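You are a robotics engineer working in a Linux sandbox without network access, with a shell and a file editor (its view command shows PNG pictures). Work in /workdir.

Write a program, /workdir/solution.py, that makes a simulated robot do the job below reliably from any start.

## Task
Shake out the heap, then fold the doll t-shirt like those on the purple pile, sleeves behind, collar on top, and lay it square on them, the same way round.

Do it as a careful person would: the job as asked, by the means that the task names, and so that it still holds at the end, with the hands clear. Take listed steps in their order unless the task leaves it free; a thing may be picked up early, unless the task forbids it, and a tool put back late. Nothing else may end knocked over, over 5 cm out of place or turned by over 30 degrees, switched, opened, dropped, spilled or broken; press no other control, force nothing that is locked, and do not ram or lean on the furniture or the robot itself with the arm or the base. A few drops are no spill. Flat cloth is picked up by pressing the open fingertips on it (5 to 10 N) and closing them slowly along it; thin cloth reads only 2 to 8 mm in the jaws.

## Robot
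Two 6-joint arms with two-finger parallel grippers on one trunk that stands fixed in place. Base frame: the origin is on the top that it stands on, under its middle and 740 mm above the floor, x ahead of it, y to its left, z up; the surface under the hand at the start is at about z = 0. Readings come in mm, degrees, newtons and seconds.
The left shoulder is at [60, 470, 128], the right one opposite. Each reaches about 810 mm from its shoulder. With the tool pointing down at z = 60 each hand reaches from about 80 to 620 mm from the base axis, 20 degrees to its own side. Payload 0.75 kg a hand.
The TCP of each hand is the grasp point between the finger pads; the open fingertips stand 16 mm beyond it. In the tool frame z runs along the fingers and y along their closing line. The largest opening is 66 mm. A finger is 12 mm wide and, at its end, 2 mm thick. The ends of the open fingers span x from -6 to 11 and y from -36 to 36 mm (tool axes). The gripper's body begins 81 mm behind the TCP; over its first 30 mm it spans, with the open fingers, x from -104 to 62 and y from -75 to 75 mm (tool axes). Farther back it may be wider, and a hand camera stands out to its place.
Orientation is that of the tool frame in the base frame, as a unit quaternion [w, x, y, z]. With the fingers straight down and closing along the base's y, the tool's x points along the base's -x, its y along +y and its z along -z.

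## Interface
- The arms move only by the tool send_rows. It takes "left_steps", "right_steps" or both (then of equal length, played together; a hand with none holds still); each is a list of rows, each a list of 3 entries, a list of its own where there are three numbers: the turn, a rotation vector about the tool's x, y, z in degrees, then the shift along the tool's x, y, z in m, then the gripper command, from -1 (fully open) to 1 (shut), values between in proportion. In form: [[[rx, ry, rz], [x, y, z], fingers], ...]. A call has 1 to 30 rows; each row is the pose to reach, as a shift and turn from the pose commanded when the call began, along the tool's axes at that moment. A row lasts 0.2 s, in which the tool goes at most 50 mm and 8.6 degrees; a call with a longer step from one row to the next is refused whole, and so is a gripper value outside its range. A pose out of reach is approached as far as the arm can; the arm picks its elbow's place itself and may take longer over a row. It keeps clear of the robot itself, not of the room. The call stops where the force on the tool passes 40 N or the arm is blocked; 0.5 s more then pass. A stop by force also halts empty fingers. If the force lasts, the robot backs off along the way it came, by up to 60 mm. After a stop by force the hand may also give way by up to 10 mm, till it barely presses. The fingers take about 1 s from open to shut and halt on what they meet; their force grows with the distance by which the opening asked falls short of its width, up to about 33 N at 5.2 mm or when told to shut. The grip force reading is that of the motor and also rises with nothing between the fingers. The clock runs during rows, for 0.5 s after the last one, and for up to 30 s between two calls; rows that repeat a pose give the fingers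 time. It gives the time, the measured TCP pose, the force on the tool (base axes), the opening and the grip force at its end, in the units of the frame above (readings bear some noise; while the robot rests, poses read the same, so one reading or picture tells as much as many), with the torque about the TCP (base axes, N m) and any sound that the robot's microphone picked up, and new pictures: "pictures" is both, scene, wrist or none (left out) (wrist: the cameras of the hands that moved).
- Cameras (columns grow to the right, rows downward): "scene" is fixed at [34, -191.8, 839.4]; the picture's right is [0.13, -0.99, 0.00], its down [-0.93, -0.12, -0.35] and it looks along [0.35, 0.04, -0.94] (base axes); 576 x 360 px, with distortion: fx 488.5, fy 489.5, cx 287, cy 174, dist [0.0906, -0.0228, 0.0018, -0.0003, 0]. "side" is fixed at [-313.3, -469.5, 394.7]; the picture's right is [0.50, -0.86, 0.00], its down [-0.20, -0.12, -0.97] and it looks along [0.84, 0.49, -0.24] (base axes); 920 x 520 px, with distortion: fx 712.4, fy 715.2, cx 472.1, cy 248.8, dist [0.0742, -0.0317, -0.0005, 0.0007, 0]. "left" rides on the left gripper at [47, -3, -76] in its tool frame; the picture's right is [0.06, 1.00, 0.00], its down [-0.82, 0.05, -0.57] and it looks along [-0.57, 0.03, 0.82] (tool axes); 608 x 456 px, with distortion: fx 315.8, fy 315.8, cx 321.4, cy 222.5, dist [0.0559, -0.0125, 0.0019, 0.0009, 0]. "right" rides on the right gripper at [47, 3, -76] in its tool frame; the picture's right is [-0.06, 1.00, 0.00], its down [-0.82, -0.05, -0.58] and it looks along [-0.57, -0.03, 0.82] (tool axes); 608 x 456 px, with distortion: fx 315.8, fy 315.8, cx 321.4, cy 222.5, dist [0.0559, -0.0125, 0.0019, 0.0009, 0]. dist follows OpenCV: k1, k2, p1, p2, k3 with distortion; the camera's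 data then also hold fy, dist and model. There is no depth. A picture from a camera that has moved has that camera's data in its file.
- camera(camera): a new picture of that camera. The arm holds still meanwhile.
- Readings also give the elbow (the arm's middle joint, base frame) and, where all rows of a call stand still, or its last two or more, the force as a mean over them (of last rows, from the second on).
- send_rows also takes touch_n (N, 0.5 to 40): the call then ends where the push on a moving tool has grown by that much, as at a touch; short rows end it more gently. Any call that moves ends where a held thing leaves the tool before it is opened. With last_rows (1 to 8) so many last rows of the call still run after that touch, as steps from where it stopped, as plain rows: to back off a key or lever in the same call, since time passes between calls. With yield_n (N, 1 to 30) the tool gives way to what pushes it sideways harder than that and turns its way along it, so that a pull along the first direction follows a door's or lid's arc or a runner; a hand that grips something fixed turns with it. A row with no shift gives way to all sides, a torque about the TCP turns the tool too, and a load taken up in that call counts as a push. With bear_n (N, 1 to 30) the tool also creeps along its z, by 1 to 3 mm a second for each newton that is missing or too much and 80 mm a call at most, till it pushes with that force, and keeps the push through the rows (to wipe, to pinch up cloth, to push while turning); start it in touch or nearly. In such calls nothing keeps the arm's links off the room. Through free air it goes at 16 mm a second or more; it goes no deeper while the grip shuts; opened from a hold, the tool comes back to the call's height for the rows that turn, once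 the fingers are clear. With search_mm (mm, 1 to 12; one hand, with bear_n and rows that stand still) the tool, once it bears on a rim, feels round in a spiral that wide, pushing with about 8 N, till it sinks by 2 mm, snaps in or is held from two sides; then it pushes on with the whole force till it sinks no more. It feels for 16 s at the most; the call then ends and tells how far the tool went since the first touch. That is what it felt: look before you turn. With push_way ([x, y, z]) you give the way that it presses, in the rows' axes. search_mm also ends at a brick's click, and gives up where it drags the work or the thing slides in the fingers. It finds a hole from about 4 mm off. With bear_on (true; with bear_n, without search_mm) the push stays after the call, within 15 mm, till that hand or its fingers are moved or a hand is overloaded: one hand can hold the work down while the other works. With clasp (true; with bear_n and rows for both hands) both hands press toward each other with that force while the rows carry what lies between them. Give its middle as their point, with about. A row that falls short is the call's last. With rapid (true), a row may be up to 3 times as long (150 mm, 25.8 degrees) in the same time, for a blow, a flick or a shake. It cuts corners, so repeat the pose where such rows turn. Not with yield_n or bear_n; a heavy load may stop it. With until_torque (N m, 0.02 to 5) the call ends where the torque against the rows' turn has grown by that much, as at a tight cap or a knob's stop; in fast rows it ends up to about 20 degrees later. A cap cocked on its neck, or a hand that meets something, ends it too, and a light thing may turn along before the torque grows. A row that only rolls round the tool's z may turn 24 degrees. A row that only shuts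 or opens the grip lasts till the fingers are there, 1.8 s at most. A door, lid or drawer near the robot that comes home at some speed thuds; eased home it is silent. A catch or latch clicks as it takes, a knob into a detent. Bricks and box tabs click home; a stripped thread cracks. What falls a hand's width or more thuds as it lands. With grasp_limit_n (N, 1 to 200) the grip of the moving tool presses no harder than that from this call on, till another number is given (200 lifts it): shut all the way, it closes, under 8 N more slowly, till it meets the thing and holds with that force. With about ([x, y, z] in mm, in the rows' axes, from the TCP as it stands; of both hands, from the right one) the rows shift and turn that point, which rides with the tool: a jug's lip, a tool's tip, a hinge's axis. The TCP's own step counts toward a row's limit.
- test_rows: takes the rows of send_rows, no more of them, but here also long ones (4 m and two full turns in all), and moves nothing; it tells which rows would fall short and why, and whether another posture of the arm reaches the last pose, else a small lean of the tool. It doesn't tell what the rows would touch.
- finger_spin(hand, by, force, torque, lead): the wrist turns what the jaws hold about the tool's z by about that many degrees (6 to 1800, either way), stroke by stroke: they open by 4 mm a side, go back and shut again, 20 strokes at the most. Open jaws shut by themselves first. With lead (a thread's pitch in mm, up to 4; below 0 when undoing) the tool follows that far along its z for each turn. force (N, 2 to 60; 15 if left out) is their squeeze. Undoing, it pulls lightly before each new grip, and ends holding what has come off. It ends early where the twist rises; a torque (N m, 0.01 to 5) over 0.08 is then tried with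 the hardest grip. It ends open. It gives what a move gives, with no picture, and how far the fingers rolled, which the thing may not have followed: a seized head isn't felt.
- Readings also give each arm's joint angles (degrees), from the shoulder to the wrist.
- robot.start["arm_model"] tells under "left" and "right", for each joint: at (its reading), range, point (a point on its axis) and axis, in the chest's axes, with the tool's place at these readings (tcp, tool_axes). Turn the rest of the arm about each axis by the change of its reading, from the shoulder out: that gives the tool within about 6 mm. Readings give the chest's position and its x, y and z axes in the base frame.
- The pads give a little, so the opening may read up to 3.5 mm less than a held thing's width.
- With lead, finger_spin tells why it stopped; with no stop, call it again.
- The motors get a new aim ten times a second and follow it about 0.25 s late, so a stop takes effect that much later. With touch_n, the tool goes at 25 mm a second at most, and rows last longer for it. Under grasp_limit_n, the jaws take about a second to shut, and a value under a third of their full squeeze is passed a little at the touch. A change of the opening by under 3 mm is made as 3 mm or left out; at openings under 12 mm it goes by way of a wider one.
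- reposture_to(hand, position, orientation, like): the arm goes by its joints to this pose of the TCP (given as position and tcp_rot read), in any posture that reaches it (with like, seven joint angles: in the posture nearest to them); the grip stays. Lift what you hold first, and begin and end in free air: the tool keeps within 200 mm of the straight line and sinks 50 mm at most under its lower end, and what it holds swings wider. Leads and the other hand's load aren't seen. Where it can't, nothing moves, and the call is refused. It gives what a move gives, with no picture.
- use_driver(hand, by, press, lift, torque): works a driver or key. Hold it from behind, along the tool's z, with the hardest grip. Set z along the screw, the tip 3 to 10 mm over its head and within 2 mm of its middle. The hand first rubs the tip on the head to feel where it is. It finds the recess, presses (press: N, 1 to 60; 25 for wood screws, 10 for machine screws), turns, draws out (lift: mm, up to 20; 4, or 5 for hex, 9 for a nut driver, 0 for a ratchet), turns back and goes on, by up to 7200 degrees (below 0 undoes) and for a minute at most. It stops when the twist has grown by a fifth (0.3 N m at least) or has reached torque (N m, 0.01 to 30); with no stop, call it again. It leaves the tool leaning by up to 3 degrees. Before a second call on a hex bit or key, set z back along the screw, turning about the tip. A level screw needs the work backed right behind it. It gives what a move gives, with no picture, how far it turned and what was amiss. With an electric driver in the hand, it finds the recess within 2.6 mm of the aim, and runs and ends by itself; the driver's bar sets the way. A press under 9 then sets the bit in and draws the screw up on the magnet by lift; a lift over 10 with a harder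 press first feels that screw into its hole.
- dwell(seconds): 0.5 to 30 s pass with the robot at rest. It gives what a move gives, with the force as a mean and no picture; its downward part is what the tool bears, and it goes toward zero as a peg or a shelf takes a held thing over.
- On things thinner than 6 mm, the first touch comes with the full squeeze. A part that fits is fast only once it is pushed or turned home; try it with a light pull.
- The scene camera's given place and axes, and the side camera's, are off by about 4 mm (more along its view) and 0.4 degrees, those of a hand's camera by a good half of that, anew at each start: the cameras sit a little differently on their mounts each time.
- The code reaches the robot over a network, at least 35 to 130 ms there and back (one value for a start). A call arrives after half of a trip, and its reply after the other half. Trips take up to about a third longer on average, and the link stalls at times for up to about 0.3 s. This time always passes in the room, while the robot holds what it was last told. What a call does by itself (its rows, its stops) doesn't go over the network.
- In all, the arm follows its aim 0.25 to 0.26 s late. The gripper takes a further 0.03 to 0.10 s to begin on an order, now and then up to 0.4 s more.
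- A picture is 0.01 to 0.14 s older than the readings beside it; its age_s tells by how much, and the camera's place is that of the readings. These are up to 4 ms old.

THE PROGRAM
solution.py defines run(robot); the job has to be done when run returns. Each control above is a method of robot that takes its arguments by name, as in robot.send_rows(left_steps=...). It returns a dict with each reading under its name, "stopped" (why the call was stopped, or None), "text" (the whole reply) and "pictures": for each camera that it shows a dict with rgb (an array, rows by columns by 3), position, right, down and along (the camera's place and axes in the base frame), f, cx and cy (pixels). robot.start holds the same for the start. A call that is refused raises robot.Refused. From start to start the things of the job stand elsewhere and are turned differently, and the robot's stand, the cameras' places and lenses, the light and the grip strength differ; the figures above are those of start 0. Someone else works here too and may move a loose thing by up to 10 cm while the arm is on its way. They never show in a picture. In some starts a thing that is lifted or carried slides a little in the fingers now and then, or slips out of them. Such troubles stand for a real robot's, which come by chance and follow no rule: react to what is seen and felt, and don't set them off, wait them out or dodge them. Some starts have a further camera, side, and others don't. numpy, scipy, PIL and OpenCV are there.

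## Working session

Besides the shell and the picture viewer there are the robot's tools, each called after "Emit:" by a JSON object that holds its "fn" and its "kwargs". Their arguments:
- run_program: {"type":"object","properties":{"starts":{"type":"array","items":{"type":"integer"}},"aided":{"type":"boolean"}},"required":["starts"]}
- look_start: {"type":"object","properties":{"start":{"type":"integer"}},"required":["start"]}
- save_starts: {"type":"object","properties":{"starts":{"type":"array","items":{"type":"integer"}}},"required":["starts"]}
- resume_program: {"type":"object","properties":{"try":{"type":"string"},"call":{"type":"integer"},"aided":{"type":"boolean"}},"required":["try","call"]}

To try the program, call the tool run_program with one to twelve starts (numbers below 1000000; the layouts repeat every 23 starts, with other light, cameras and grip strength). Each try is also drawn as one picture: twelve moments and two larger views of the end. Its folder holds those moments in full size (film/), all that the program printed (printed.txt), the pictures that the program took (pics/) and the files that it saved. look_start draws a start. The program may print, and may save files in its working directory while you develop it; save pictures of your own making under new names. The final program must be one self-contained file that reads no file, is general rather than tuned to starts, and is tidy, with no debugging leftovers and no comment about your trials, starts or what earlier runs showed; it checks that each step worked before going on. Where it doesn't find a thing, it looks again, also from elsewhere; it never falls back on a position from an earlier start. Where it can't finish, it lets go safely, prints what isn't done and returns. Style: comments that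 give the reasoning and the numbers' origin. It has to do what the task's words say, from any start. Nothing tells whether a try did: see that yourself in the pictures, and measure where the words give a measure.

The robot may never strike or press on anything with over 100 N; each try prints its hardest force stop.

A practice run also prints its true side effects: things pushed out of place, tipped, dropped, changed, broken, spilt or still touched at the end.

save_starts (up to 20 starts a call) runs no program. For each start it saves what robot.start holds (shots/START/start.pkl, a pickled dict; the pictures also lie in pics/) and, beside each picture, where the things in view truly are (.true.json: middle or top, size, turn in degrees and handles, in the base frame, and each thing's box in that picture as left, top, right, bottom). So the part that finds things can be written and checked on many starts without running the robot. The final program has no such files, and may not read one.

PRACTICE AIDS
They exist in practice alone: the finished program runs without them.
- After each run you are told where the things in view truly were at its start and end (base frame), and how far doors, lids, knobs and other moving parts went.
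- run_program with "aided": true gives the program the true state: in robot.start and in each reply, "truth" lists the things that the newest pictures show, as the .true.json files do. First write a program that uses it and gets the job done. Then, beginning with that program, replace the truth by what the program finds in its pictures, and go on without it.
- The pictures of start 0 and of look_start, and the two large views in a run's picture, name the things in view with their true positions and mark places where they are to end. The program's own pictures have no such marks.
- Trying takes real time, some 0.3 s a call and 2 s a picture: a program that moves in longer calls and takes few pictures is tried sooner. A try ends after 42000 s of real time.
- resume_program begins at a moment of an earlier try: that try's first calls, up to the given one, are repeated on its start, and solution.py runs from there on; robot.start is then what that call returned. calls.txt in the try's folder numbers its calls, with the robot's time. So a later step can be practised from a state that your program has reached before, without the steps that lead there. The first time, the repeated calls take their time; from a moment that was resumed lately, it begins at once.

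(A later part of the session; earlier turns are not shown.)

```bash
cd /workdir && sed -n 330,760p dev/main.py
```

```text
        self.purple = shown & (blue > 0.14) & (red > 0.08)
        self.orange = shown & (blue < -0.42) & (red - blue > 0.84)
        self.cloth = self.purple | self.orange | (shown & (red > 0.36))
        self.wood = shown & ~self.cloth & (blue < -0.12) & (tone[..., 1] > np.log(64.0))

    @property
    def known(self):
        return self.cloth | self.wood

    def fill(self, other):
        for layer in self.LAYERS + ('inside',):
            setattr(self, layer, np.where(self.inside, getattr(self, layer), getattr(other, layer)))


def sample(field, points):
    index = np.clip(np.round((points - ORIGIN) / CELL).astype(int), 0, np.array(field.shape) - 1)
    return field[index[..., 0], index[..., 1]]


def depth_map(mask, known=True):
    """Distance to the mask's edge, positive inside. Borders with unknown cells do not count as its edge."""
    inside, outside = (cv2.distanceTransform(m.astype(np.uint8), cv2.DIST_L2, 5) for m in (mask | np.logical_not(known), ~mask))
    return CELL * np.clip(np.where(mask, inside, -outside), -100, 100)


def blobs(mask, least):
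    """The mask's connected parts of at least this area, largest first, without specks and holes."""
    mask = cv2.morphologyEx(mask.astype(np.uint8), cv2.MORPH_OPEN, cv2.getStructuringElement(cv2.MORPH_ELLIPSE, (5, 5)))
    contours = sorted(cv2.findContours(mask, cv2.RETR_EXTERNAL, cv2.CHAIN_APPROX_NONE)[0], key=cv2.contourArea, reverse=True)
    return [cv2.drawContours(np.zeros_like(mask), [contour], -1, 1, -1) > 0
            for contour in contours if cv2.contourArea(contour) * CELL ** 2 >= least]


def purple_things(view):
    return [blob for blob in blobs(view.cloth, 3000.0) if (view.purple & blob).sum() > 0.4 * blob.sum()]


def outline(mask):
    contour = max(cv2.findContours(mask.astype(np.uint8), cv2.RETR_EXTERNAL, cv2.CHAIN_APPROX_NONE)[0], key=len)
    return contour[:, 0, ::-1] * CELL + ORIGIN


def offset_between(view, other, xy, radius, reach):
    """The shift from where one view has the purple round xy to where the other has it, and how well they then agree.

    Arms and cameras are each off by some mm. A hand's camera shares its hand's error, so its view is the one to aim by.
    """
    cells = int(reach / CELL)
    seen = (2 * other.purple.astype(np.float32) - 1) * other.known * (np.linalg.norm(GRID - xy[:2], axis=-1) < radius)
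    i, j = np.nonzero(seen)
    if not len(i):
        return NIL, 0.0
    expected = np.pad(np.clip(depth_map(view.purple, view.known) / 4.0, -1, 1) * view.known, cells).astype(np.float32)
    window = np.s_[i.min():i.max() + 1 + 2 * cells, j.min():j.max() + 1 + 2 * cells]
    seen = seen[i.min():i.max() + 1, j.min():j.max() + 1]
    overlap = cv2.matchTemplate(np.abs(expected[window]), np.abs(seen), cv2.TM_CCORR)
    score = cv2.matchTemplate(expected[window], seen, cv2.TM_CCORR) / np.maximum(overlap, 0.3 * len(i))
    shifts = -CELL * np.stack(np.meshgrid(*[np.arange(-cells, cells + 1)] * 2, indexing='ij'), -1)
    # Along a straight edge all shifts fit alike; the small price on length then picks the shortest.
    best = np.unravel_index(np.argmax(score - 0.09 * (shifts ** 2).sum(-1) / reach ** 2), score.shape)
    return shifts[best], float(score[best])


def overlook(arms, hand, spot):
    """A picture of the spot by the hand's camera, which sees it 24 degrees off the tool's axis, just over the fingers."""
    out, distance = radial(hand, spot), np.linalg.norm(spot - SHOULDER[hand][:2])
    stand = np.clip(distance - 100.0, 260.0, 560.0)
    lean = np.degrees(np.arctan2(distance - stand, 210.0)) - 24.0
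    arms.move({hand: [Pose(at(SHOULDER[hand][:2] + stand * unit(out), 210.0), out, lean * unit(out), WIDEST)]}, step=48)
    return arms.picture(hand)


# ---------------------------------------------------------------- seeing: patterns fitted to the maps
def mirrored(side):
    return [(a, -b) for a, b in reversed(side)]


def edge_points(line):
    """Points and outward normals along a line that runs anticlockwise round the cloth."""
    points, normals = [], []
    for a, b in zip(np.array(line[:-1], float), np.array(line[1:], float)):
        length = np.linalg.norm(b - a)
        count = max(2, int(length / 10))
        points += [a + (b - a) * (k + 0.5) / count for k in range(count)]
        normals += [np.array([b[1] - a[1], a[0] - b[0]]) / length] * count
    return np.array(points), np.array(normals)


def fit_edges(parts, centre, reach, angles):
    """The frame in which lines best match the edges of their masks, and the mean misfit.

    parts holds (mask, known, line). The first line's middle is sought within reach of centre.
    """
    patterns = [edge_points(line) for _, _, line in parts]
    anchor = patterns[0][0].mean(0)
    probes = [(np.where(known, depth_map(mask, known), np.nan),
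               np.vstack([points - 4 * normals, points + 4 * normals]) - anchor, np.repeat([4.0, -4.0], len(points)))
              for (mask, known, _), (points, normals) in zip(parts, patterns)]

    def misfit(spots, angle):  # a stray edge counts 15 at most and an unknown one 4, as a poor match
        turning = np.array([unit(angle), unit(angle + 90.0)])
        errors = np.hstack([np.abs(sample(depth, spots[:, None] + points @ turning) - wanted) for depth, points, wanted in probes])
        return np.nan_to_num(np.minimum(errors, 15.0), nan=4.0).mean(1)

    def best_of(centre, reach, step, choices):
        spots = centre + np.stack(np.meshgrid(*[np.arange(-reach, reach + 0.1, step)] * 2), -1).reshape(-1, 2)
        table = np.array([misfit(spots, angle) for angle in choices])
        k, n = np.unravel_index(table.argmin(), table.shape)
        return table[k, n], spots[n], choices[k]

    _, spot, angle = best_of(centre, reach, 7.0, angles)
    cost, spot, angle = best_of(spot, 9.0, 1.5, angle + np.arange(-6.0, 6.1, 1.0))
    return Frame(Frame(spot, angle).place(-anchor), angle), float(cost)


def fit_near(parts, guess, reach, swing):
    centre = guess.place(edge_points(parts[0][2])[0].mean(0))
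    return fit_edges(parts, centre, reach, guess.angle + np.arange(-swing, swing + 1.0, 6.0))


# The shirt's pattern, measured on it as it lies flat, from the middle between the collar's two points.
LENGTH, HALF_WIDTH = 338.0, 128.0
COLLAR_SIDE = [(-9.0, 18.0), (0.0, 41.0), (-20.0, 74.0)]
COLLAR = mirrored(COLLAR_SIDE) + COLLAR_SIDE
CHEST_SIDE = [(-104.0, 18.0), (-115.0, 38.0), (-140.0, 45.0), (-165.0, 36.0)]  # the upper part of the print
CHEST = mirrored(CHEST_SIDE) + CHEST_SIDE
# The side creases' distance from the middle at shoulder and hem. The strip is then a little narrower than the pile, as
# its springy folds spread again in the last step.
CREASE_TOP, CREASE_HEM = 76.0, 69.0
# A folded shirt of the pile and its print, from its middle. Each is 20 thick, and its face is rounded.
FOLDED_SIDE = [(74.0, 15.0), (84.0, 38.0), (72.0, 52.0), (66.0, 72.0), (40.0, 80.0), (-66.0, 73.0), (-86.0, 59.0)]
PRINT_SIDE = [(-25.0, 28.0), (-45.0, 46.0), (-72.0, 46.0), (-86.0, 32.0)]
Look = namedtuple('Look', 'face rim mark')  # the height of the top face's rim, its outline and the print's
PILE = Look(33.0, *(mirrored(side) + side + mirrored(side)[:1] for side in (FOLDED_SIDE, PRINT_SIDE)))
STACK_FACE = 60.0  # with the new shirt on it

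Sight = namedtuple('Sight', 'view mask')
Shirt = namedtuple('Shirt', 'frame length open_sides misfit')  # sides are 1 for left and -1 for right


def footprint(pile, margin):
    return (np.abs(pile.local(GRID)) < np.array([82.0, 82.0]) + margin).all(-1)


def see_shirt(arms, pile, spots=(), height=5.0):
    """The loose shirt: the largest purple thing beside the pile. A hand looks at spots that the scene camera misses."""
    park(arms)
    hidden = footprint(pile, 20.0)
    view = View(arms.picture('scene'), height, hidden=hidden)
    truths(arms, 'LOOK')
    for spot in spots:
        if sample(depth_map(view.inside), spot) < 10.0:
            hand = 'left' if spot[1] > -60.0 else 'right'
            picture = overlook(arms, hand, spot)
            offset, _ = offset_between(view, View(picture, height, hidden=hidden), spot, 230.0, 32.0)
            log(' fill', spot, offset, _)
            view.fill(View(picture, height, offset, hidden))
            park(arms)
    found = purple_things(view)
    if not found:
        raise Halt('the shirt is not to be seen')
    return Sight(view, found[0])


def see_lying(arms, pile, guess):
    """Find collar and hem of the shirt that lies near the guess, and which of its sleeves still stick out."""
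    spots = guess.place([(0.0, 0.0), (-15.0, 65.0), (-15.0, -65.0), (-LENGTH, 100.0), (-LENGTH, -100.0)])
    sight = see_shirt(arms, pile, spots)
    for reach in (42.0, 140.0):  # the wider search is for a shirt that someone has moved
        collar, collar_misfit = fit_near([(sight.mask, sight.view.known, COLLAR)], guess, reach, 18.0)
        if collar_misfit < 4.5:
            break
    edge = Frame(collar.origin, guess.angle).local(outline(sight.mask))
    length = -edge[np.abs(edge[:, 1]) < 8.0, 0].min(initial=0.0)
    open_sides = [side for side in (-1, 1) if (side * edge[edge[:, 0] > -170.0, 1]).max(initial=0.0) > HALF_WIDTH]
    left, right = (side * (HALF_WIDTH if side in open_sides else CREASE_HEM) for side in (1, -1))
    skirt = [(70.0, left), (0.0, left), (0.0, right), (70.0, right)]
    hem, hem_misfit = fit_near([(sight.mask, sight.view.known, skirt)], Frame(collar.origin - length * guess.ahead, guess.angle), 56.0, 18.0)
    axis = collar.origin - hem.origin
    log('lying', collar.origin, collar.angle, collar_misfit, '|', hem.origin, hem.angle, hem_misfit, '|', heading(axis), np.linalg.norm(axis))
    return sight, Shirt(Frame(collar.origin, heading(axis)), float(np.linalg.norm(axis)), open_sides, max(collar_misfit, hem_misfit))


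def top_face(view, mask):
    """The mask without the side that the camera sees under the face, which takes up two thirds of the height."""
    side = (view.camera[:2] - GRID) * 0.67 * view.height / view.camera[2]
    return mask & sample(mask | ~view.known, GRID + side)


def fit_pile(view, look):
    """Fits of the look round each print in the view, as (frame, misfit)."""
    for mark in blobs(view.orange, 1200.0):  # a quarter of a print
        near = view.cloth & (np.linalg.norm(GRID - GRID[mark].mean(0), axis=-1) < 190.0)
        if (view.purple & near).sum() > mark.sum():
            known = view.wood | near
            yield fit_edges([(top_face(view, near), known, look.rim), (mark, known, look.mark)], GRID[near].mean(0), 63.0,
                            np.arange(0.0, 360.0, 6.0))


def see_pile(arms, look, guess=None, hidden=NOTHING):
    """The pile by the scene camera or, where that shows too little of it, by the right hand's: first from over the
    guess, then from over three spots that cover the arm's reach between them."""
    park(arms, aloft=True)
    for spot in [None] + ([guess.origin] if guess else []) + [(350.0, -440.0), (350.0, -280.0), (520.0, -420.0)]:
        view = View(arms.picture('scene') if spot is None else overlook(arms, 'right', np.array(spot)), look.face, hidden=hidden)
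        pile, misfit = min(fit_pile(view, look), key=lambda fit: fit[1], default=(None, np.inf))
        log('PILE', *(() if pile is None else (pile.origin, pile.angle, misfit, view.known[footprint(pile, 0.0)].mean())))
        truths(arms, ' rel', pile)
        if misfit < 7.0 and view.known[footprint(pile, 0.0)].mean() > 0.65:
            return pile
    raise Halt('the pile is not to be seen')


def see_top(arms, pile):
    """The new shirt on the pile: the look of the two together, by which they are followed from now on, and its collar."""
    park(arms, aloft=True)
    view = View(arms.picture('scene'), STACK_FACE, hidden=~footprint(pile, 90.0))
    things, marks = purple_things(view), blobs(view.orange, 1200.0)
    if not things or not marks:
        raise Halt('the folded shirt is not to be seen')
    lines = []
    for mask in (top_face(view, things[0]), marks[0]):
        corners = cv2.approxPolyDP(pile.local(outline(mask)).astype(np.float32), 3.0, True)[:, 0]
        corners = corners[::1 if cv2.contourArea(corners, oriented=True) > 0 else -1]
        lines.append(np.vstack([corners, corners[:1]]))
    collar, misfit = fit_near([(things[0], view.known, COLLAR), (marks[0], view.known, CHEST)],
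                              Frame(pile.place([84.0, 0.0]), pile.angle), 42.0, 18.0)
    log('TOP', pile.miss(collar), misfit, lines[0].min(0), lines[0].max(0))
    truths(arms, 'LAID')
    snap(arms)
    return Look(STACK_FACE, *lines), collar if misfit < 5.0 else None


# ---------------------------------------------------------------- pinching, carrying and letting go
Grasp = namedtuple('Grasp', 'pose spot cost')
# The jaws read 0 when empty, 1.4 on a fold of one ply, 3 to 5 on one of front and back, and 6 to 8 with a flap as well.
EMPTY, TWO_PLIES, FOUR_PLIES = 0.5, 2.2, 5.3


def grasp_options(hand, mask, spot, closings, facing, width, tilts=range(-35, 51, 5)):
    """Pinches near the spot, best first: along one of the closing directions, with the camera within 90 degrees of
    facing, and with the fingers' whole way on the cloth, even if they land 5 mm off."""
    depth = depth_map(mask)
    centres = spot + np.stack(np.meshgrid(*[np.arange(-40.0, 41.0, 2.0)] * 2), -1).reshape(-1, 2)
    options = []
    for closing in closings:
        line = np.linspace(-width / 2, width / 2, 12)[:, None] * unit(closing)
        cost = np.linalg.norm(centres - spot, axis=1)
        for side in (-11.0, 0.0, 11.0):
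            under = sample(depth, centres[:, None] + line + side * unit(closing + 90.0))
            cost += 2.0 * np.maximum(0.0, (under <= 0).mean(1) * width - 4.0)
            if len(closings) > 1:  # where there is a choice, stay along the edge, off the heap's other layers
                cost += 0.15 * under.max(1)
        centre = centres[cost.argmin()]
        twist = wrap(facing + (closing - facing) % 180.0 - 90.0 - radial(hand, centre))
        yaw = radial(hand, centre) + twist
        for tilt in tilts:  # tilted about the closing line, so that both fingertips touch
            pose = Pose(at(centre, 0.0), yaw, tilt * unit(yaw), width)
            excess = strain(hand, pose.raised(3.0))  # up to 30 is eased by a lean of 8 degrees, which a pinch just bears
            if abs(twist) < 148 and abs(wrist_angles(hand, pose)[1]) < 155 and room(hand, pose) > 10 and excess < 30:
                options.append(Grasp(pose, spot, cost.min() + 0.03 * abs(twist) + 0.004 * (tilt - 5.0) ** 2 + excess))
    return sorted(options, key=lambda grasp: grasp.cost)


def choose(options, gap=40.0):
    pairs = sorted(((a, b) for a in options['left'] for b in options['right']), key=lambda p: p[0].cost + p[1].cost)
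    for left, right in pairs[:3000]:
        if clearance(left.pose, right.pose) > gap:
            return {'left': left, 'right': right}
    raise Halt('the two hands cannot both reach the shirt')


def set_down(arms, aims):
    """Bring the open fingertips onto the cloth at their aims, and give them time to build up 7 N."""
    arms.move({hand: [aim.raised(18.0)] for hand, aim in aims.items()})
    arms.move({hand: [aim.shifted(np.clip(arms.lag(hand), -12, 12), 10.0)] for hand, aim in aims.items()})
    for hand in aims:  # one at a time, as a call has one way to press for both
        arms.press({hand: [arms.pose[hand]] * 9}, 7.0)


def step_over(arms, aims):
    """Open the fingers while they still press, which spreads out what they had gathered, and set them down at new aims."""
    opened = {hand: arms.pose[hand].but(width=aim.width) for hand, aim in aims.items()}
    arms.move({hand: [opened[hand], opened[hand].raised(30.0), aim.raised(26.0)] for hand, aim in aims.items()})
    set_down(arms, aims)


def touch(arms, sight, grasps, height=0.0):
    """Set both hands down for their grasps, aiming by their own cameras. Returns the aims."""
    log(' grasp', [(hand, g.pose.tip[:2], round(g.pose.yaw), g.pose.lean) for hand, g in grasps.items()])
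    arms.move({hand: [grasp.pose.raised(95.0), grasp.pose.raised(35.0 + height)] for hand, grasp in grasps.items()})
    aims = {}
    for hand, (pose, _, _) in grasps.items():
        if pose.lean @ unit(pose.yaw) < 27.0:  # tilted more, the camera looks too flat, and the last offset serves
            offset, match = offset_between(sight.view, View(arms.picture(hand), sight.view.height), pose.tip, 60.0, 24.0)
            log(' offset', hand, offset, match * 100)
            if match < 0.6:
                raise Missed('the shirt is no longer where it was seen')
            arms.offset[hand] = offset
        # Under the press the soft arm slides outward and along its lean.
        aims[hand] = pose.shifted(arms.offset[hand] - 2.0 * unit(radial(hand, pose.tip)) - 0.1 * pose.lean, height)
    set_down(arms, aims)
    return aims


def gather(arms, aims, plies, nudges):
    """Pinch, and again, wider and nudged, where a hand holds too little. Returns where on the map the held cloth lay,
    with the height that the hand read there. A hand that slides as it closes takes the cloth along."""
    grips = {}
    for enough, last in ((plies, False), (plies, False), (EMPTY, True)):
        grips.update({hand: arms.measured(hand).tip - at(arms.offset[hand], 0.0) for hand in aims})
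        arms.pinch(aims)
        rep(arms, 'pinch', aims)
        aims = {hand: aim.shifted(nudges[hand]).but(width=aim.width + 6.0) for hand, aim in aims.items() if arms.width(hand) < enough}
        if not aims:
            return grips
        if not last:
            step_over(arms, aims)
    raise Missed('the fingers closed empty')


def take(arms, sight, options):
    """Pinch front and back of the shirt with both hands. A second try goes toward the edge, where the two join."""
    grasps, nudges = choose(options), {}
    for hand, (pose, spot, _) in grasps.items():
        closing = unit(pose.yaw + 90.0)
        nudges[hand] = np.clip((spot - pose.tip[:2]) @ closing, -5.0, 5.0) * closing
    return gather(arms, touch(arms, sight, grasps), TWO_PLIES, nudges)


def carry(arms, ways, **options):
    arms.move(ways, **options)
    if min(arms.width(hand) for hand in ways) < EMPTY:
        raise Halt('the shirt slipped from the fingers')


def together(*stations):
    return {hand: [station[hand] for station in stations] for hand in HANDS}


def let_go(arms, aways):
    """Open just enough to free the fold, and leave by the given way, so that the fingers do not lift it again."""
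    opened = {hand: arms.pose[hand].but(width=28.0) for hand in aways}
    arms.move({hand: [opened[hand], opened[hand].shifted(5.0 * away, 2.0), opened[hand].shifted(17.0 * away, 45.0)]
               for hand, away in aways.items()}, step=16)


def slip_off(arms, back):
    """Leave a fold that the leaning fingers lie under: open about the lower finger and draw out sideways."""
    ways = {}
    for hand, pose in arms.pose.items():
        upper = pose.axes[:, 1] * np.sign(pose.axes[2, 1])
        opened = pose.but(tip=pose.tip + 12.0 * abs(upper[2]) * upper, width=30.0)
        ways[hand] = [opened, opened.shifted(24.0 * back, 14.0), opened.shifted(26.0 * back, 50.0)]
    arms.move(ways, step=12)


def release(arms):
    """After a failed step: lower whatever is still held to the pile's height, let go of it and draw the hands clear."""
    holding = {hand: pose for hand, pose in arms.pose.items() if pose.width == 0 and arms.width(hand) >= EMPTY}
    if holding:
        arms.attempt({hand: [pose.but(tip=at(pose.tip, min(pose.tip[2], 60.0)))] for hand, pose in holding.items()}, step=30)
    arms.attempt({hand: [pose.but(width=max(pose.width, 30.0))] for hand, pose in arms.pose.items()}, rest=2)
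    park(arms)


def press_and_slide(arms, rows, force=5.0):
    """Slide cloth under the open fingertips. The poses lie a row apart, 10 mm over the touch."""
    arms.move({hand: [poses[0].raised(75.0), poses[0]] for hand, poses in rows.items()})
    if not arms.press({hand: [eased(hand, pose) for pose in poses[:1] * 4 + poses + poses[-1:]] for hand, poses in rows.items()}, force):
        raise Halt('a hand was stopped on the cloth')
    rep(arms, 'slid', rows)


# ---------------------------------------------------------------- shaking out and smoothing
# Where the shirt is spread: lying across in front of the robot, so that the left hand has both shoulders in reach and
# the right hand both corners of the hem.
SPREAD = Frame((345.0, 98.0), 75.0)
SPAN = 172.0  # half the distance between the pinches on the cuffs that leaves the shirt just taut


def abreast(centre, z, half, turn=0.0, leans=(24.0, 24.0)):
    """Both hands shut, facing each other on a line that is turned so far from the base's y."""
    out = unit(90.0 + turn)
    return {hand: Pose(at(np.array(centre) + side * half * out, z), turn - side * 90.0, -side * inward * out, 0.0)
            for hand, side, inward in zip(HANDS, (1, -1), leans)}


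def shake_out(arms, sight, again):
    """Take the shirt by its cuffs; lift, shake and lay it down. The sleeves are the heap's two farthest ends, and once
    it has been laid down by them, they are what reaches farthest to its sides."""
    edge = outline(sight.mask)
    spans = np.abs((edge[:, None] - edge) @ SPREAD.left) if again else np.linalg.norm(edge[:, None] - edge, axis=-1)
    ends = sorted(edge[list(np.unravel_index(spans.argmax(), spans.shape))], key=lambda p: -p[1])
    # The fingers close along the cuffs, roughly across the line between the ends; along it they catch the body too.
    closings = heading(ends[0] - ends[1]) + np.arange(90.0, 151.0, 10.0)
    take(arms, sight, {hand: grasp_options(hand, sight.mask, end, closings, radial(hand, end), 42.0) for hand, end in zip(HANDS, ends)})
    # One hand rises first, which draws its sleeve out of the heap without winding the body round the other.
    # At a height of 380 the shirt hangs free.
    left, right = (arms.pose[hand] for hand in HANDS)
    top = abreast((320, -45), 380, SPAN)
    carry(arms, {'right': [right.raised(70.0), abreast((360, -45), 250, 125)['right'], abreast((330, -45), 380, 125)['right'], top['right']],
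                 'left': [left.raised(22.0), abreast((330, -45), 25, 70)['left'], abreast((330, -45), 115, 75)['left'], top['left']]})
    high = {hand: eased(hand, pose.raised(40.0)) for hand, pose in arms.pose.items()}
    carry(arms, together(high))
    carry(arms, {hand: [pose.raised(z) for z in (-100.0, -100.0, 0.0, 0.0) * 2 + (-40.0,)] for hand, pose in high.items()},
          step=140, rapid=True, rest=2)
    rep(arms, 'shaken')
    # The hem touches down first and trails. The hands overshoot and come back, so that the yoke, which hangs over the
    # line between the cuffs, lands flat; the slack that this leaves is a pleat across the chest.
    way = [abreast((310, -70), 340, SPAN, part * SPREAD.angle, (12.0, 12.0)) for part in (0.33, 0.67)]
    way += [abreast(SPREAD.place([ahead, 0]), z, half, SPREAD.angle, (-4.0, 0.0))
            for ahead, z, half in ((-205, 300, SPAN), (-197, 230, SPAN), (8, 100, SPAN), (-95, 12, SPAN + 4))]
    carry(arms, together(*way))
    rep(arms, 'laid')
    let_go(arms, {'left': SPREAD.left, 'right': -SPREAD.left})


def smooth(arms, shirt):
    """One hand holds the collar down while the other wipes the hem away by the missing length and 24 mm for slip."""
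    frame = shirt.frame
    holder = Pose(at(frame.place([-28.0, 0.0]), 10.0), frame.angle - 180.0, -31.0 * frame.ahead, 62.0)
    wiper = Pose(at(frame.place([32.0 - shirt.length, 0.0]), 10.0), frame.angle, 31.0 * frame.ahead, 62.0)
    pulls = np.arange(0.0, LENGTH - shirt.length + 30.0, 12.0)
    press_and_slide(arms, {'left': [holder] * len(pulls), 'right': [wiper.shifted(-pull * frame.ahead) for pull in pulls]})


# ---------------------------------------------------------------- folding the sides behind
def tuck(arms, sight, shirt):
    """Fold an open side under, by two pinches on the crease, closed across it.
```

```bash
cd /workdir && sed -n 760,1200p dev/main.py
```

```text
    The pinches rise inward to the top, where side and sleeve hang free, then sink outward, so that this flap trails
    and comes to lie underneath. They end just beyond where they began, which draws the body flat.
    """
    frame, side = shirt.frame, shirt.open_sides[0]
    out = side * frame.left
    # The sleeves reach 128 beyond the creases. The second lift stays that low, so that the first fold stays down.
    top = 140.0 if len(shirt.open_sides) == 2 else 125.0
    spots = {'left': (-42.0, side * CREASE_TOP), 'right': (18.0 - shirt.length, side * CREASE_HEM)}
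    grips = take(arms, sight, {hand: grasp_options(hand, sight.mask, frame.place(spots[hand]), [frame.angle + 90.0], facing, 40.0)
                               for hand, facing in zip(HANDS, (frame.angle - 180.0, frame.angle))})
    log(' from', frame.local(grips['left'][:2]), frame.local(grips['right'][:2]))
    held = dict(arms.pose)

    def station(outward, z, roll):  # the hands draw apart to keep the crease taut, and roll over with the fold
        return {hand: held[hand].but(tip=at(grips[hand][:2] + arms.offset[hand] + apart * frame.ahead + outward * out, z),
                                     lean=held[hand].lean - roll * out)
                for hand, apart in zip(HANDS, (5.0, -5.0 - max(0.0, LENGTH - shirt.length)))}

    carry(arms, together(station(-30, 40, 0), station(-0.9 * top, 0.85 * top, 10), station(-top - 10, top, 25)), step=25)
    carry(arms, together(station(-0.8 * top, 0.85 * top, 30), station(-40, 58, 40), station(-8, 26, 45), station(8, 17, 45)), step=20)
    rep(arms, 'tucked')
    slip_off(arms, out)


# Where the strip lies for the last fold: along the robot's front, with room for the pile behind its hem, and with both
# hands in reach of its waist all the way over the pile.
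RUNWAY = Frame((656.0, 12.0), 27.0)


def turn_strip(arms, shirt):
    """Slide the strip to the runway with a hand on each end; lifted, its folds would open."""
    frames = {part: shirt.frame.toward(RUNWAY, part) for part in np.linspace(0.0, 1.0, 22)}
    # The hands draw 14 mm apart on the way, which keeps the strip straight.
    press_and_slide(arms, {hand: [Pose(at(frame.place([ahead + part * apart, 0.0]), z), frame.angle + turn, NIL, 30.0) for part, frame in frames.items()]
                           for hand, ahead, apart, z, turn in (('left', -62.0, 7.0, 18.0, -90.0), ('right', -280.0, -7.0, 12.0, 90.0))})


def make_strip(arms, pile):
    """Look at the shirt and do what it needs next, till it lies on the runway with both sides folded behind."""
    guess, shakes, trouble = None, 0, 'it does not stay as it is laid'
    for _ in range(14):  # six rounds if all goes well
        try:
            if guess is None:
                if shakes == 3:
                    break
                shake_out(arms, see_shirt(arms, pile), shakes > 0)
                guess, shakes = SPREAD, shakes + 1
            sight, shirt = see_lying(arms, pile, guess)
            guess = shirt.frame
            if shirt.misfit > 7.0:
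                guess, trouble = None, 'it does not lie flat'
            elif len(shirt.open_sides) == 2 and shirt.length < LENGTH - 16.0:
                smooth(arms, shirt)
            elif not blobs(sight.view.orange & sight.mask, 1200.0):
                guess, trouble = None, 'it does not lie face up'
            elif shirt.open_sides:
                tuck(arms, sight, shirt)
            elif (np.abs(RUNWAY.miss(shirt.frame)) > (25.0, 25.0, 6.0)).any():
                turn_strip(arms, shirt)
                guess = RUNWAY
            else:
                return sight, shirt
        except Halt as why:
            log('TROUBLE', why)
            trouble = why
            release(arms)
    raise Halt(f'the shirt is not folded: {trouble}')


# ---------------------------------------------------------------- pushing the pile
# The open fingers push on one of the pile's sides: the fold, the right, the collar or the left. It then moves square
# to that side and follows wide bends. Places are complex numbers here, and angles radians.
PUSH_WAYS = np.exp(1j * np.radians([0.0, 85.0, 180.0, -85.0]))  # the sides taper by 5 degrees toward the fold
PUSH_EDGES = np.array([82.0, 78.0, 87.0, 78.0])  # from the middle to where the fingers touch
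PILE_RIM = np.array([a + 1j * b for a in (-80.0, 0.0, 80.0) for b in (-80.0, 0.0, 80.0)])
PUSH_PRICES = np.array([140.0, 120.0, 200.0, 120.0])  # in mm of way; the fingers can miss the collar's points
# In a bend the push has to act (radius of gyration)^2 / (bend's radius) off the middle: 42 mm at this radius. The
# fingers stand 35 mm to each side of the hand, which then goes 20 mm off the middle.
TIGHTEST, OFF_CENTRE = 190.0, 20.0
PUSH_HEIGHT = 7.0  # under the middle of the lowest shirt


def swept(spot, angle, shift, turn):
    """Where a steady motion, with its shift in the pile's own axes, takes the pile."""
    return spot + shift * np.sinc(turn / (2 * np.pi)) * np.exp(1j * (angle + turn / 2)), angle + turn


def pushed(pile, shift, turn):
    spot, angle = swept(complex(*pile.origin), np.radians(pile.angle), shift, turn)
    return Frame((spot.real, spot.imag), np.degrees(angle))


def side_of(shift):
    return np.round(np.angle(shift) / (np.pi / 2)).astype(int) % 4


def push_price(shift, turn):
    """Bends, and sideways drift, which is not followed, count extra."""
    own = shift / PUSH_WAYS[side_of(shift)]
    bend = TIGHTEST * turn / np.maximum(own.real, 1.0)
    return np.where(np.abs(bend) < 1.01, PUSH_PRICES[side_of(shift)] + own.real + 60.0 * bend ** 2 + 1.5 * own.imag ** 2, np.inf)


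def hindrance(free, spot, angle, shift, turn):
    """A further price where pile or fingers come near something, or the hand has to work close to the wall."""
    def space(points):
        return sample(free, np.stack([points.real, points.imag], -1))

    parts = np.linspace(0.0, 1.0, 7)[:, None]
    spots, angles = swept(spot, angle, parts * shift, parts * turn)
    rim = space(spots + np.exp(1j * angles) * PILE_RIM[:, None, None]).min(0)
    side = side_of(shift)
    fingers = spots[0] - np.exp(1j * angles[0]) * PUSH_WAYS[side] * (PUSH_EDGES[side] + 35.0 + np.array([[-40j], [40j]]))
    squeeze = (np.minimum(rim[[0, -1]].min(0), 18.0) - rim.min(0), 8.0 - rim[-1], 12.0 - space(fingers).min(0),
               200.0 - np.abs(fingers.mean(0) - complex(*SHOULDER['right'][:2])))
    return 30.0 * np.maximum(squeeze, 0.0).sum(0) + 0.05 * np.maximum(0.0, SIDE_WALL + 100.0 - fingers.imag.mean(0)) ** 2


def plan_push(free, pile, goal, slack):
    """The first push (shift, turn) of the cheapest series of up to three that ends well within slack of the goal."""
    side, length, bend = (a.ravel() for a in np.meshgrid(range(4), np.geomspace(25.0, 320.0, 16), np.linspace(-1.0, 1.0, 9)))
    shift, turn = PUSH_WAYS[side] * length, bend * length / TIGHTEST
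    start, end = ((complex(*frame.origin), np.radians(frame.angle)) for frame in (pile, goal))
    # The first push is one of these or none, the last one of these or a small miss, and the middle one joins the two.
    misses = np.array([a.ravel() for a in np.meshgrid(*[np.linspace(-0.5, 0.5, 5)] * 3)])
    firsts = np.append(push_price(shift, turn) + hindrance(free, *start, shift, turn), 0.0)
    lasts = np.append(push_price(shift, turn) + hindrance(free, *swept(*end, -shift, -turn), shift, turn), np.where((misses ** 2).sum(0) < 0.4, 300.0 * (misses ** 2).sum(0), np.inf))
    misses *= np.array(slack)[:, None]
    a, alpha = swept(*start, np.append(shift, 0.0), np.append(turn, 0.0))
    b, beta = swept(*end, np.append(-shift, misses[0] + 1j * misses[1]), np.append(-turn, np.radians(misses[2])))
    middle_turn = beta - alpha[:, None]
    middle = (b - a[:, None]) / swept(0.0, alpha[:, None], 1.0, middle_turn)[0]
    prices = firsts[:, None] + push_price(middle, middle_turn) + lasts
    i, j = np.unravel_index(np.argsort(prices, axis=None)[:6000], prices.shape)
    prices = prices[i, j] + hindrance(free, a[i], alpha[i], middle[i, j], middle_turn[i, j])
    i, j = i[prices.argmin()], j[prices.argmin()]
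    log('  plan', prices.min(), [(int(side_of(s)), int(abs(s)), int(np.degrees(t))) for s, t in ([(shift[i], turn[i])] if i < len(shift) else []) + [(middle[i, j], middle_turn[i, j])] + ([(shift[j], turn[j])] if j < len(shift) else [])])
    return (shift[i], turn[i]) if i < len(shift) else (middle[i, j], middle_turn[i, j])


def pusher(pile, side, bend, gap, flip):
    """The right hand at a side of the pile. The fingers' faces stand upright, so that they meet all its shirts and wedge
    under none; by the wall the hand has to lean over the pile, and then stands farther off."""
    angle = pile.angle + np.degrees(np.angle(PUSH_WAYS[side]))
    way = Frame(pile.origin, angle)
    for tilt in np.arange(10.0, -31.0, -2.5):
        stand_off = gap and max(gap + 0.5 * min(tilt, 0.0), 24.0 - 0.3 * tilt)
        back = PUSH_EDGES[side] + stand_off + (11.0 if flip % 360 else 6.0)  # the fingertips' faces, as specified
        pose = Pose(at(way.place([-back, -OFF_CENTRE * bend]), PUSH_HEIGHT), angle + flip, tilt * way.ahead, WIDEST)
        if room('right', pose) > 4 and strain('right', pose) == 0:
            break
    return pose


def push(arms, pile, shift, turn, top):
    """One push on a pile of this height. False where the hand has no room, came down on top of it or was stopped."""
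    side, bend = int(side_of(shift)), np.clip(TIGHTEST * turn / abs(shift), -1.0, 1.0)
    parts = np.linspace(0.0, 1.0, int(max(abs(shift) / 20.0, abs(np.degrees(turn)) / 4.0)) + 2)
    frames = [pushed(pile, part * shift, part * turn) for part in parts]

    def way(flip):
        return [pusher(frames[0], side, bend, 38.0, flip)] + [pusher(frame, side, bend, 0.0, flip) for frame in frames]

    def awkwardness(flip):  # the hand may face the pile or away from it
        poses = way(flip)
        twist = max(abs(pose.yaw - radial('right', pose.tip)) for pose in poses)
        upright = sum(10.0 - pose.lean @ unit(pose.yaw - flip) for pose in (poses[0], poses[-1]))
        return 0.1 * twist + 5.0 * max(0.0, twist - 145.0) + 3.0 * max(0.0, -room('right', poses[0])) + upright

    flip = min((0.0, 180.0, -180.0), key=awkwardness)
    first, *poses = way(flip)
    if room('right', first.raised(top)) < -5.0:  # the hand's model is that much on the safe side
        return False
    arms.move({'right': [first.raised(top + 45.0), first.raised(top)]})
    done = arms.attempt({'right': [first.raised(arms.lag('right')[2] + 2.0)]}, step=20) and arms.measured('right').tip[2] < 20.0
    log(' down', arms.measured('right').tip - first.tip)
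    # The arm sinks by some 5 mm once it moves sideways, and sags and trails differently along the way. Its friction
    # changes sides as the joints reverse, so only a part of each new lag is taken up.
    trim = at(NIL, arms.lag('right')[2] + 7.0)
    for leg in np.array_split(np.arange(len(poses)), len(poses) // 4 + 1):
        done = done and arms.attempt({'right': [poses[k].but(tip=poses[k].tip + trim) for k in leg]}, step=25)
        trim += [0.4, 0.4, 0.7] * (arms.lag('right') - trim)
        log('  e', arms.measured('right').tip - poses[leg[-1]].tip, np.linalg.norm(arms.reading['right_contact_force']))
    log('   tilt', first.lean @ unit(first.yaw - flip), 'flip', flip)
    last = arms.pose['right']
    clear = last.shifted(-np.clip(room('right', last), 8.0, 18.0) * unit(last.yaw - flip))
    arms.move({'right': [clear, clear.raised(top + 30.0)]}, step=30)
    return done


def bring(arms, pile, look, goal, slack, taken=NOTHING):
    """Push the pile, round the cells that are taken, till it is seen within slack (ahead, left, angle) of the goal."""
    x, y = GRID[..., 0], GRID[..., 1]
    free = depth_map(~(taken | (y < SIDE_WALL) | (x > BACK_WALL) | (np.hypot(x, y) < MAST_FOOT)
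                       | (np.linalg.norm(GRID - SHOULDER['right'][:2], axis=-1) < BASE_PLATE)))
    hidden = depth_map(taken) > -12.0  # seen at the pile's height, things on the table shift by up to 12 mm
    offset, twist = arms.offset['right'], 0.0  # from the pile as it is seen to the pile as the hand meets it
    for patience in (1.0, 1.0, 1.0, 1.0, 1.2, 1.4, 1.6, 1.8, 2.0):
        if np.linalg.norm(goal.miss(pile) / slack) < patience:
            log('BROUGHT', patience, goal.miss(pile), arms.reading['time'])
            return pile
        shift, turn = plan_push(free, pile, goal, slack)
        done = push(arms, Frame(pile.origin + offset, pile.angle + twist), shift, turn, look.face + 18.0)
        aim = pushed(pile, shift, turn)
        pile = see_pile(arms, look, aim, hidden)
        log('  off', aim.miss(pile), 'with', offset, twist)
        if done:  # what this push fell short by is allowed for in the next
            way = unit(aim.angle + np.degrees(np.angle(shift)))
            offset = offset + np.clip(0.7 * (aim.origin - pile.origin) @ way, -8.0, 8.0) * way
            twist += np.clip(0.6 * wrap(aim.angle - pile.angle), -4.0, 4.0)
    raise Halt('the pile could not be pushed into place')


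# ---------------------------------------------------------------- the last fold, onto the pile
WAIST = -182.0  # the last crease: a folded shirt's length from the collar, and the fold's round
FOLD_END = -73.0  # where the pinches end on the pile; the fold bulges 15 beyond them
RIDGE = 104.0  # draws the hem up over the pile's edge rather than against it; higher, the sleeves would drop out


def waist_marks(view, frame, side):
    """From a place on the waist, how far ahead the print begins and how far left this side's edge is; NaN if unseen."""
    near = (np.abs(frame.local(GRID)) < 125.0).all(-1)
    mark, cloth = (frame.local(GRID[np.any([NOTHING] + blobs(mask & near, 150.0), axis=0)]) for mask in (view.orange, view.cloth))
    band = side * cloth[np.abs(cloth[:, 0]) < 12.0, 1]
    return np.array([mark[:, 0].min() if len(mark) else np.nan, side * band.max() if len(band) else np.nan])


def take_waist(arms, sight, shirt):
    """Pinch body and flap near both ends of the last crease. Returns the waist's frame and the pinches' places in it."""
    rough, sides = Frame(shirt.frame.place([WAIST, 0.0]), shirt.frame.angle), dict(zip(HANDS, (1, -1)))
    edges = [waist_marks(sight.view, rough, side)[1] for side in sides.values()]
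    waist, half = Frame(rough.place([0.0, np.mean(edges)]), rough.angle), max(np.ptp(edges) / 2, 68.0)
    # Near the edges the crease stays straight, but much nearer the flaps slip out. The hands are so close together that
    # they lean apart, and they touch with their fingers' outer corners.
    grasps = choose({hand: grasp_options(hand, sight.mask, waist.place([sides[hand], sides[hand] * (half - inset)]), [waist.angle],
                                         waist.angle - 90.0, 52.0, tilts)
                     for hand, inset, tilts in (('left', 25.0, range(30, 46, 5)), ('right', 22.0, range(-35, -19, 5)))}, 28.0)
    aims = touch(arms, sight, grasps, 8.0)
    # A crease that is 10 mm askew turns the hem half by 10 degrees, and a leaning hand is off by up to 20 mm. While its
    # fingertips press, the cloth is known to be level with them, and its camera tells within 3 mm where on it they are.
    for last in (False, False, True):
        misses = {}
        for hand, side in sides.items():
            picture, tip = arms.picture(hand), arms.measured(hand).tip
            place = waist_marks(sight.view, waist, side) - waist_marks(View(picture, tip[2]), Frame(tip[:2], waist.angle), side)
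            misses[hand] = grasps[hand].pose.tip[:2] - waist.place(place)
            log(' gauge', hand, 'at', place, 'offset', waist.local(tip[:2]) - place, 'was', Frame(NIL, waist.angle).local(arms.offset[hand]), tip[2])
            if not np.linalg.norm(misses[hand]) < 45.0:
                raise Missed('the shirt is no longer where it was seen')
            arms.offset[hand] = tip[:2] - waist.place(place)
        if last or max(np.linalg.norm(miss) for miss in misses.values()) < 5.0:
            break
        aims = {hand: aim.shifted(misses[hand]) for hand, aim in aims.items()}
        step_over(arms, aims)
    grips = gather(arms, aims, FOUR_PLIES, {hand: -5.0 * side * waist.left for hand, side in sides.items()})
    log(' band', -np.ptp(edges) / 2, np.ptp(edges) / 2, 'grips', waist.local(grips['left'][:2]), waist.local(grips['right'][:2]), 'mid', np.mean(edges), 'z', grips['left'][2], grips['right'][2], 'closed', [waist.local(arms.measured(hand).tip[:2] - arms.offset[hand]) for hand in HANDS])
    # 5 mm outward each takes up the cloth's ripples and makes the crease taut. On the cloth a hand should read 6 high.
    return waist, {hand: at(waist.local(grip[:2]) + [0.0, 5.0 * sides[hand]], grip[2] - 6.0) for hand, grip in grips.items()}


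def halve_onto(arms, sight, shirt, pile):
    """Lift the strip at the waist and draw it over the pile: the hem half trails underneath, the collar half on top."""
    waist, grips = take_waist(arms, sight, shirt)
    held = dict(arms.pose)

    def station(part, z, most=0.0, swing=0.0):
        # The hands come into line with the pile early, so that the cloth has time to follow. They roll back a little,
        # as the mast allows, to lay the pinched ridge down.
        ahead, left, angle = pile.miss(waist)
        astray = max(0.0, 1.0 - 2.0 * part)
        now = Frame(pile.place([ahead + part * (FOLD_END - ahead), astray * left]), pile.angle + astray * angle + swing)
        turn = Frame(NIL, now.angle - waist.angle)
        poses = {}
        for hand, pose in held.items():
            tip = at(now.place(grips[hand][:2]) + arms.offset[hand], z + grips[hand][2])
            rolled = [eased(hand, Pose(tip, pose.yaw + turn.angle, turn.place(pose.lean) + roll * now.ahead, 0.0))
                      for roll in np.arange(most, -25.0, -4.0)]
            poses[hand] = next((pose for pose in rolled if room(hand, pose) > 16 and strain(hand, pose) == 0), rolled[-1])
        return poses

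    def go(*stations):
        carry(arms, arms.allowing(together(*stations)), step=22)
        log('  at', [(arms.measured(hand).tip - stations[-1][hand].tip, arms.width(hand)) for hand in HANDS])

    carry(arms, together(station(0.04, 48.0)), step=22)
    go(station(0.22, 0.9 * RIDGE))
    go(station(0.45, RIDGE))
    snap(arms)
    go(station(0.75, RIDGE))
    snap(arms)
    # The trailing cloth may take the top shirt along. Its fold end still shows beyond the hands.
    view = View(arms.picture('scene'), PILE.face, hidden=pile.local(GRID)[..., 0] > -40.0)
    rear, print_rear = (side[-2:] + mirrored(side[-2:]) for side in (FOLDED_SIDE, PRINT_SIDE))
    moved, misfit = fit_near([(top_face(view, view.cloth), view.known, [(-45.0, 74.0)] + rear + [(-45.0, -74.0)]),
                              (view.orange, view.known, print_rear)], pile, 35.0, 6.0)
    log('MID', pile.miss(moved), misfit)
    truths(arms, ' rel', pile)
    if misfit < 3.6:
        pile = Frame(pile.place([min(pile.miss(moved)[0], 0.0), 0.0]), pile.angle)
    go(station(0.86, 66.0, 8.0), station(0.94, 58.0, 8.0))
    # The collar now shows beyond the hands. Over the last 20 mm they turn the crease so as to bring it to the middle.
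    view = View(arms.picture('scene'), PILE.face + 12.0, hidden=~footprint(pile, 90.0))
    collar, misfit = fit_near([(view.cloth, view.known, COLLAR)], Frame(pile.place([105.0, 0.0]), pile.angle), 35.0, 12.0)
    swing = np.clip(np.degrees(pile.miss(collar)[1] / WAIST), -10.0, 10.0) if misfit < 3.5 else 0.0
    log('STEER', pile.miss(collar), misfit, swing)
    truths(arms, 'HELD')
    go(station(1.0, 55.0, 8.0, swing))
    log(' force', np.array(arms.reading['left_contact_force']), np.array(arms.reading['left_joint angles']))
    rep(arms, 'dragged')
    log(' roll', [round(p.lean @ pile.ahead) for p in arms.pose.values()], 'ends', [pile.local(arms.measured(hand).tip[:2] - arms.offset[hand]) for hand in HANDS])
    snap(arms)
    let_go(arms, {hand: -0.7 * pile.ahead for hand in HANDS})
    return pile


def lay_on(arms, sight, shirt, pile):
    for _ in range(2):
        try:
            return halve_onto(arms, sight, shirt, pile)
        except Missed:
            release(arms)
            sight, shirt = see_lying(arms, pile, shirt.frame)
    return halve_onto(arms, sight, shirt, pile)


YOKE = -52.0  # just under the neckline, from the collar


def overhang(pile, look, collar):
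    """How far left of the pile's middle the new shirt's shoulders are centred. A shoulder that does not stand out
    beyond the pile's side cannot be told from it, and is reckoned from the collar."""
    across = look.rim[look.rim[:, 0] > -10.0, 1]
    middle = pile.local(collar.place([YOKE, 0.0]))[1] if collar else 0.0
    ends = [(side * across).max() for side in (1, -1)]
    left, right = (end if end > 87.0 else min(end, side * middle + CREASE_TOP) for end, side in zip(ends, (1, -1)))
    return (left - right) / 2


def swing_top(arms, pile, off):
    """Swing the new shirt about its fold by this much at the yoke. Under 4 N all its plies follow, and the pile stays."""
    pivot = pile.place([FOLD_END, 0.0])
    spot = np.array([85.0 + YOKE - FOLD_END, off - 12.0 * np.sign(off)])
    swing = -np.degrees((off + 7.0 * np.sign(off)) / spot[0])  # the soft arm trails by 7 mm
    frames = [Frame(pivot, pile.angle + part * swing) for part in (0, 0, 0, 0, 0.25, 0.5, 0.75, 1, 1)]
    press_and_slide(arms, {'right': [Pose(at(frame.place(spot) + arms.offset['right'], STACK_FACE + 2.0), frame.angle, NIL, 60.0)
                                     for frame in frames]}, 4.0)


def square_up(arms, pile):
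    """Swing the new shirt till its shoulders lie over the pile's."""
    look, collar = see_top(arms, pile)
    for _ in range(2):
        off = overhang(pile, look, collar)
        log('OVER', off)
        if abs(off) < 7.0:
            break
        swing_top(arms, pile, off)
        look, collar = see_top(arms, pile)
    return look, collar


def clear_of_arm(place):
    """This place of the pile or, if the new shirt's fold would touch the right arm's base there, a little farther out."""
    out = place.origin - SHOULDER['right'][:2]
    return Frame(place.origin + max(0.0, BASE_PLATE + 108.0 - np.linalg.norm(out)) * unit(heading(out)), place.angle)


def run(robot):
    arms = Arms(robot)
    try:
        pile = see_pile(arms, PILE)
        sight, shirt = make_strip(arms, pile)
        snap(arms)
        home = see_pile(arms, PILE, pile, depth_map(sight.mask) > -12.0)
        stage = Frame(shirt.frame.place([-shirt.length - 114.0, 0.0]), shirt.frame.angle)
        pile = lay_on(arms, sight, shirt, bring(arms, home, PILE, stage, (22.0, 16.0, 8.0), sight.mask))
        look, collar = square_up(arms, pile)
        bring(arms, pile, look, clear_of_arm(home), (18.0, 20.0, 10.0))
        park(arms, aloft=True)
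        snap(arms, 'scene')
        truths(arms, 'END')
        snap(arms)
    except Halt as why:
        print('Not done:', why)
        log('HALT', why)
        release(arms)
```

```bash
cd /workdir && cat dev/dbg2.py dev/mk.py dev/e_var.py && ls runs 2>/dev/null | tail -15; ls; sed -n 1,80p dev/flare.py
```

```text
np.set_printoptions(precision=0,suppress=True,linewidth=220)
_LOG=open('log.txt','w')
def log(*a):
    print(' '.join(str(round(float(x),1) if isinstance(x,(float,np.floating)) else x) for x in a).replace('array','').replace('.,',',').replace('.]',']').replace('. ',' '),file=_LOG,flush=True)
def things(A):
    T=A.reading.get('truth') or []
    return T.get('things',T) if isinstance(T,dict) else T
def truths(A,tag,rel=None):
    T=things(A)
    P=sorted([t for t in T if 'folded' in t['name']],key=lambda t:-t['centre'][2]); P=[Frame(t['centre'][:2],t['yaw']+90) for t in P]
    if tag==' rel':
        if rel is not None and P: log('  true rel',[rel.miss(p) for p in P])
        return
    for t in T:
        if 'purple' in t['name']:
            if tag=='LOOK': log(tag,'oc',np.array(t['own_corners']).astype(int).tolist(),'neck',np.array(t['neck']).astype(int).tolist(),'open',t['lies_open']*100,'top',t['top_z'])
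            elif P:
                f=P[0]; L=lambda q:np.c_[f.local(np.array(q)[:,:2]),np.array(q)[:,2]].round().astype(int).tolist()
                log(tag,'pile',f.origin,f.angle,'lower',[f.miss(p) for p in P[1:]],'corners',L(t['corners']),'oc',L(t['own_corners']),'neck',L([t['neck']]),'centre',L([t['centre']]),'top',t['top_z'],{k:v for k,v in t.items() if k not in('name','centre','corners','top_z','own_corners','neck','box')})
            else: log(tag,t)
def rep(A,tag,hands=('left','right')):
    s=f"{tag} t={A.reading['time']:.1f}"
    for h in hands:
        p=A.measured(h).tip; s+=f" | {h[0]} {p.round().astype(int)} e={(p-A.pose[h].tip).round().astype(int)} w={A.width(h)}"
    log(s)
def snap(A,cam='side'):
    if cam in A.robot.start['pictures']: A.picture(cam)
def note(reply):
    for l in reply['text'].split('\n'):
        if l.strip() and not l.startswith(('time','left_','right_','chest','pictures','left joints','right joints','stops so')): log('   TEXT',l[:60],np.array(reply.get('right_contact_force',0)),np.array(reply.get('right_position',0)))
def audit(A,rows):
    n=len(next(iter(rows.values())))
    P=[{h:rows[h][k] if h in rows else A.pose[h] for h in HANDS} for k in range(n)]
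    c=[clearance(p['left'],p['right']) for p in P]; k=int(np.argmin(c))
    if c[k]<20: log('   NEAR',c[k],P[k]['left'].tip,P[k]['right'].tip)
    for h in rows:
        for name,f,lim in (('STRAIN',lambda p:strain(h,p),3),('ROOM',lambda p:-room(h,p),-2),('ROLL',lambda p:abs(wrist_angles(h,p)[1]),155)):
            p=max(rows[h],key=f)
            if f(p)>lim: log('   '+name,h,f(p),p.tip,p.yaw,p.lean)
PILES=[(313,-485,22),(398,-467,-22),(263,-432,6),(301,-444,8),(339,-481,-14),(325,-430,-2),(392,-432,-15),(437,-415,38),(375,-488,-17),(410,-411,29),(377,-479,-22),(390,-464,-21),(347,-470,11),(430,-455,25),(405,-473,-30),(336,-401,6),(386,-427,-27),(312,-421,-8),(418,-426,10),(444,-480,28),(371,-375,-20),(393,-377,-19),(307,-406,24)]
import sys,re,ast
s=open('/workdir/dev/main.py').read()
if sys.argv[1]=='dev': s=s.replace('#DEBUG\n',open('/workdir/dev/dbg2.py').read())
else: s=''.join(l for l in s.replace('\n#DEBUG\n','').splitlines(True) if not re.match(r'\s*(log|rep|snap|audit|note|truths)\(',l))
for extra in sys.argv[2:]: s+='\n\n'+open(f'/workdir/dev/{extra}.py').read()
ast.parse(s); open('/workdir/solution.py','w').write(s); print(len(s.splitlines()),'lines')
_run=run
def run(robot):
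    global RIDGE
    k=int(abs(robot.start['pictures']['scene']['position'][0])*10)
    RIDGE=(72.0,84.0)[k%2]
    log('VAR',RIDGE)
    _run(robot)
038_start149
038_start150
038_start151
039_start13
039_start14
039_start154
039_start155
039_start158
039_start16
039_start17
039_start18
039_start21
039_start22
039_start23
039_start24
dev
pics
runs
shots
solution.py
start0
view
"""flare.py run... : widths of the strip and of the packet made from it (truth)"""
import sys,glob,re
sys.path.insert(0,'/workdir/dev')
from geo import *
from fake import S
F=S['Frame']; n=lambda s:[float(x) for x in re.findall(r'-?\d+\.?\d*',s)]
for run in sys.argv[1:]:
  for d in sorted(glob.glob(f'/workdir/runs/{run}_start*')):
    L=open(d+'/log.txt').read().split('\n'); sc=sorted(glob.glob(d+'/pics/*_scene.png'))
    if not any(l.startswith('LAID') for l in L): continue
    k=[i for i,l in enumerate(L) if l.startswith('lying')][-1]
    ly=n(L[k]); sh=F(ly[:2],ly[8]); pic=load_pic(sc[sum(1 for l in L[:k+1] if l.startswith(('LOOK','PILE')))])
    v=S['View'](pic,5.); loc=sh.local(S['GRID']); m=v.cloth&(np.abs(loc[...,1])<125)&(loc[...,0]<20)&(loc[...,0]>-350); e=sh.local(S['outline'](S['blobs'](m,3000)[0]))
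    w=[int(np.ptp(e[np.abs(e[:,0]-a)<6,1])+2) if (np.abs(e[:,0]-a)<6).any() else 0 for a in (-32,-182,-310)]
    oc=[l for l in L[:k] if l.startswith('LOOK')][-1]; h0=sh.local(np.array(eval(oc[oc.index('oc')+3:oc.index(' neck')]))[:2,:2])[:,1]
    l=[l for l in L if l.startswith('LAID')][0]
    if "{'name'" in l:
        t=eval(l[l.index('{'):]); m=[j for j,x in enumerate(L) if x.startswith('MID')][-1]; p=n(L[max(j for j in range(m) if L[j].startswith('PILE'))]); P=F(p[:2],p[2])
        c,h,neck=(P.local(np.array(q)[:,:2]) for q in (t['corners'],t['own_corners'][:2],[t['neck']])); top=t['top_z']
    else:
        c,h,neck=(np.array(eval(l[l.index(a)+len(a):l.index(b)]))[:,:2] for a,b in (('corners ',' oc'),(' oc ',' neck'),(' neck ',' centre'))); h=h[:2]; top=n(l[l.index('top'):])[0]
    c=np.array(sorted(c.tolist(),key=lambda q:(q[0]>0,q[1]))); fy=c[:2,1].mean(); ang=np.degrees(np.arctan2(c[0,0]-c[1,0],c[1,1]-c[0,1]))
    var=[x for x in L if x.startswith(('VAR','RIDGE'))]; g=[n(x) for x in L if x.startswith(' band')][-1]; we=[re.findall(r'w=([\d.]+)',x) for x in L if x.startswith('dragged')][-1]
    print(d.split('start')[1],var[0][4:] if var else '',f'strip {w} fold w {c[1,1]-c[0,1]:.0f} at ({c[:2,0].mean():.0f},{fy:.0f}) {ang:.0f}deg | sh {c[3,1]-fy:.0f} {c[2,1]-fy:.0f} neck ({neck[0,0]:.0f},{neck[0,1]-fy:.0f}) | hem +{h[0,1]-fy-h0[0]:.0f} {h[1,1]-fy-h0[1]:.0f} a {h[0,0]:.0f} {h[1,0]:.0f} | top {top:.0f} w',*we)
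```

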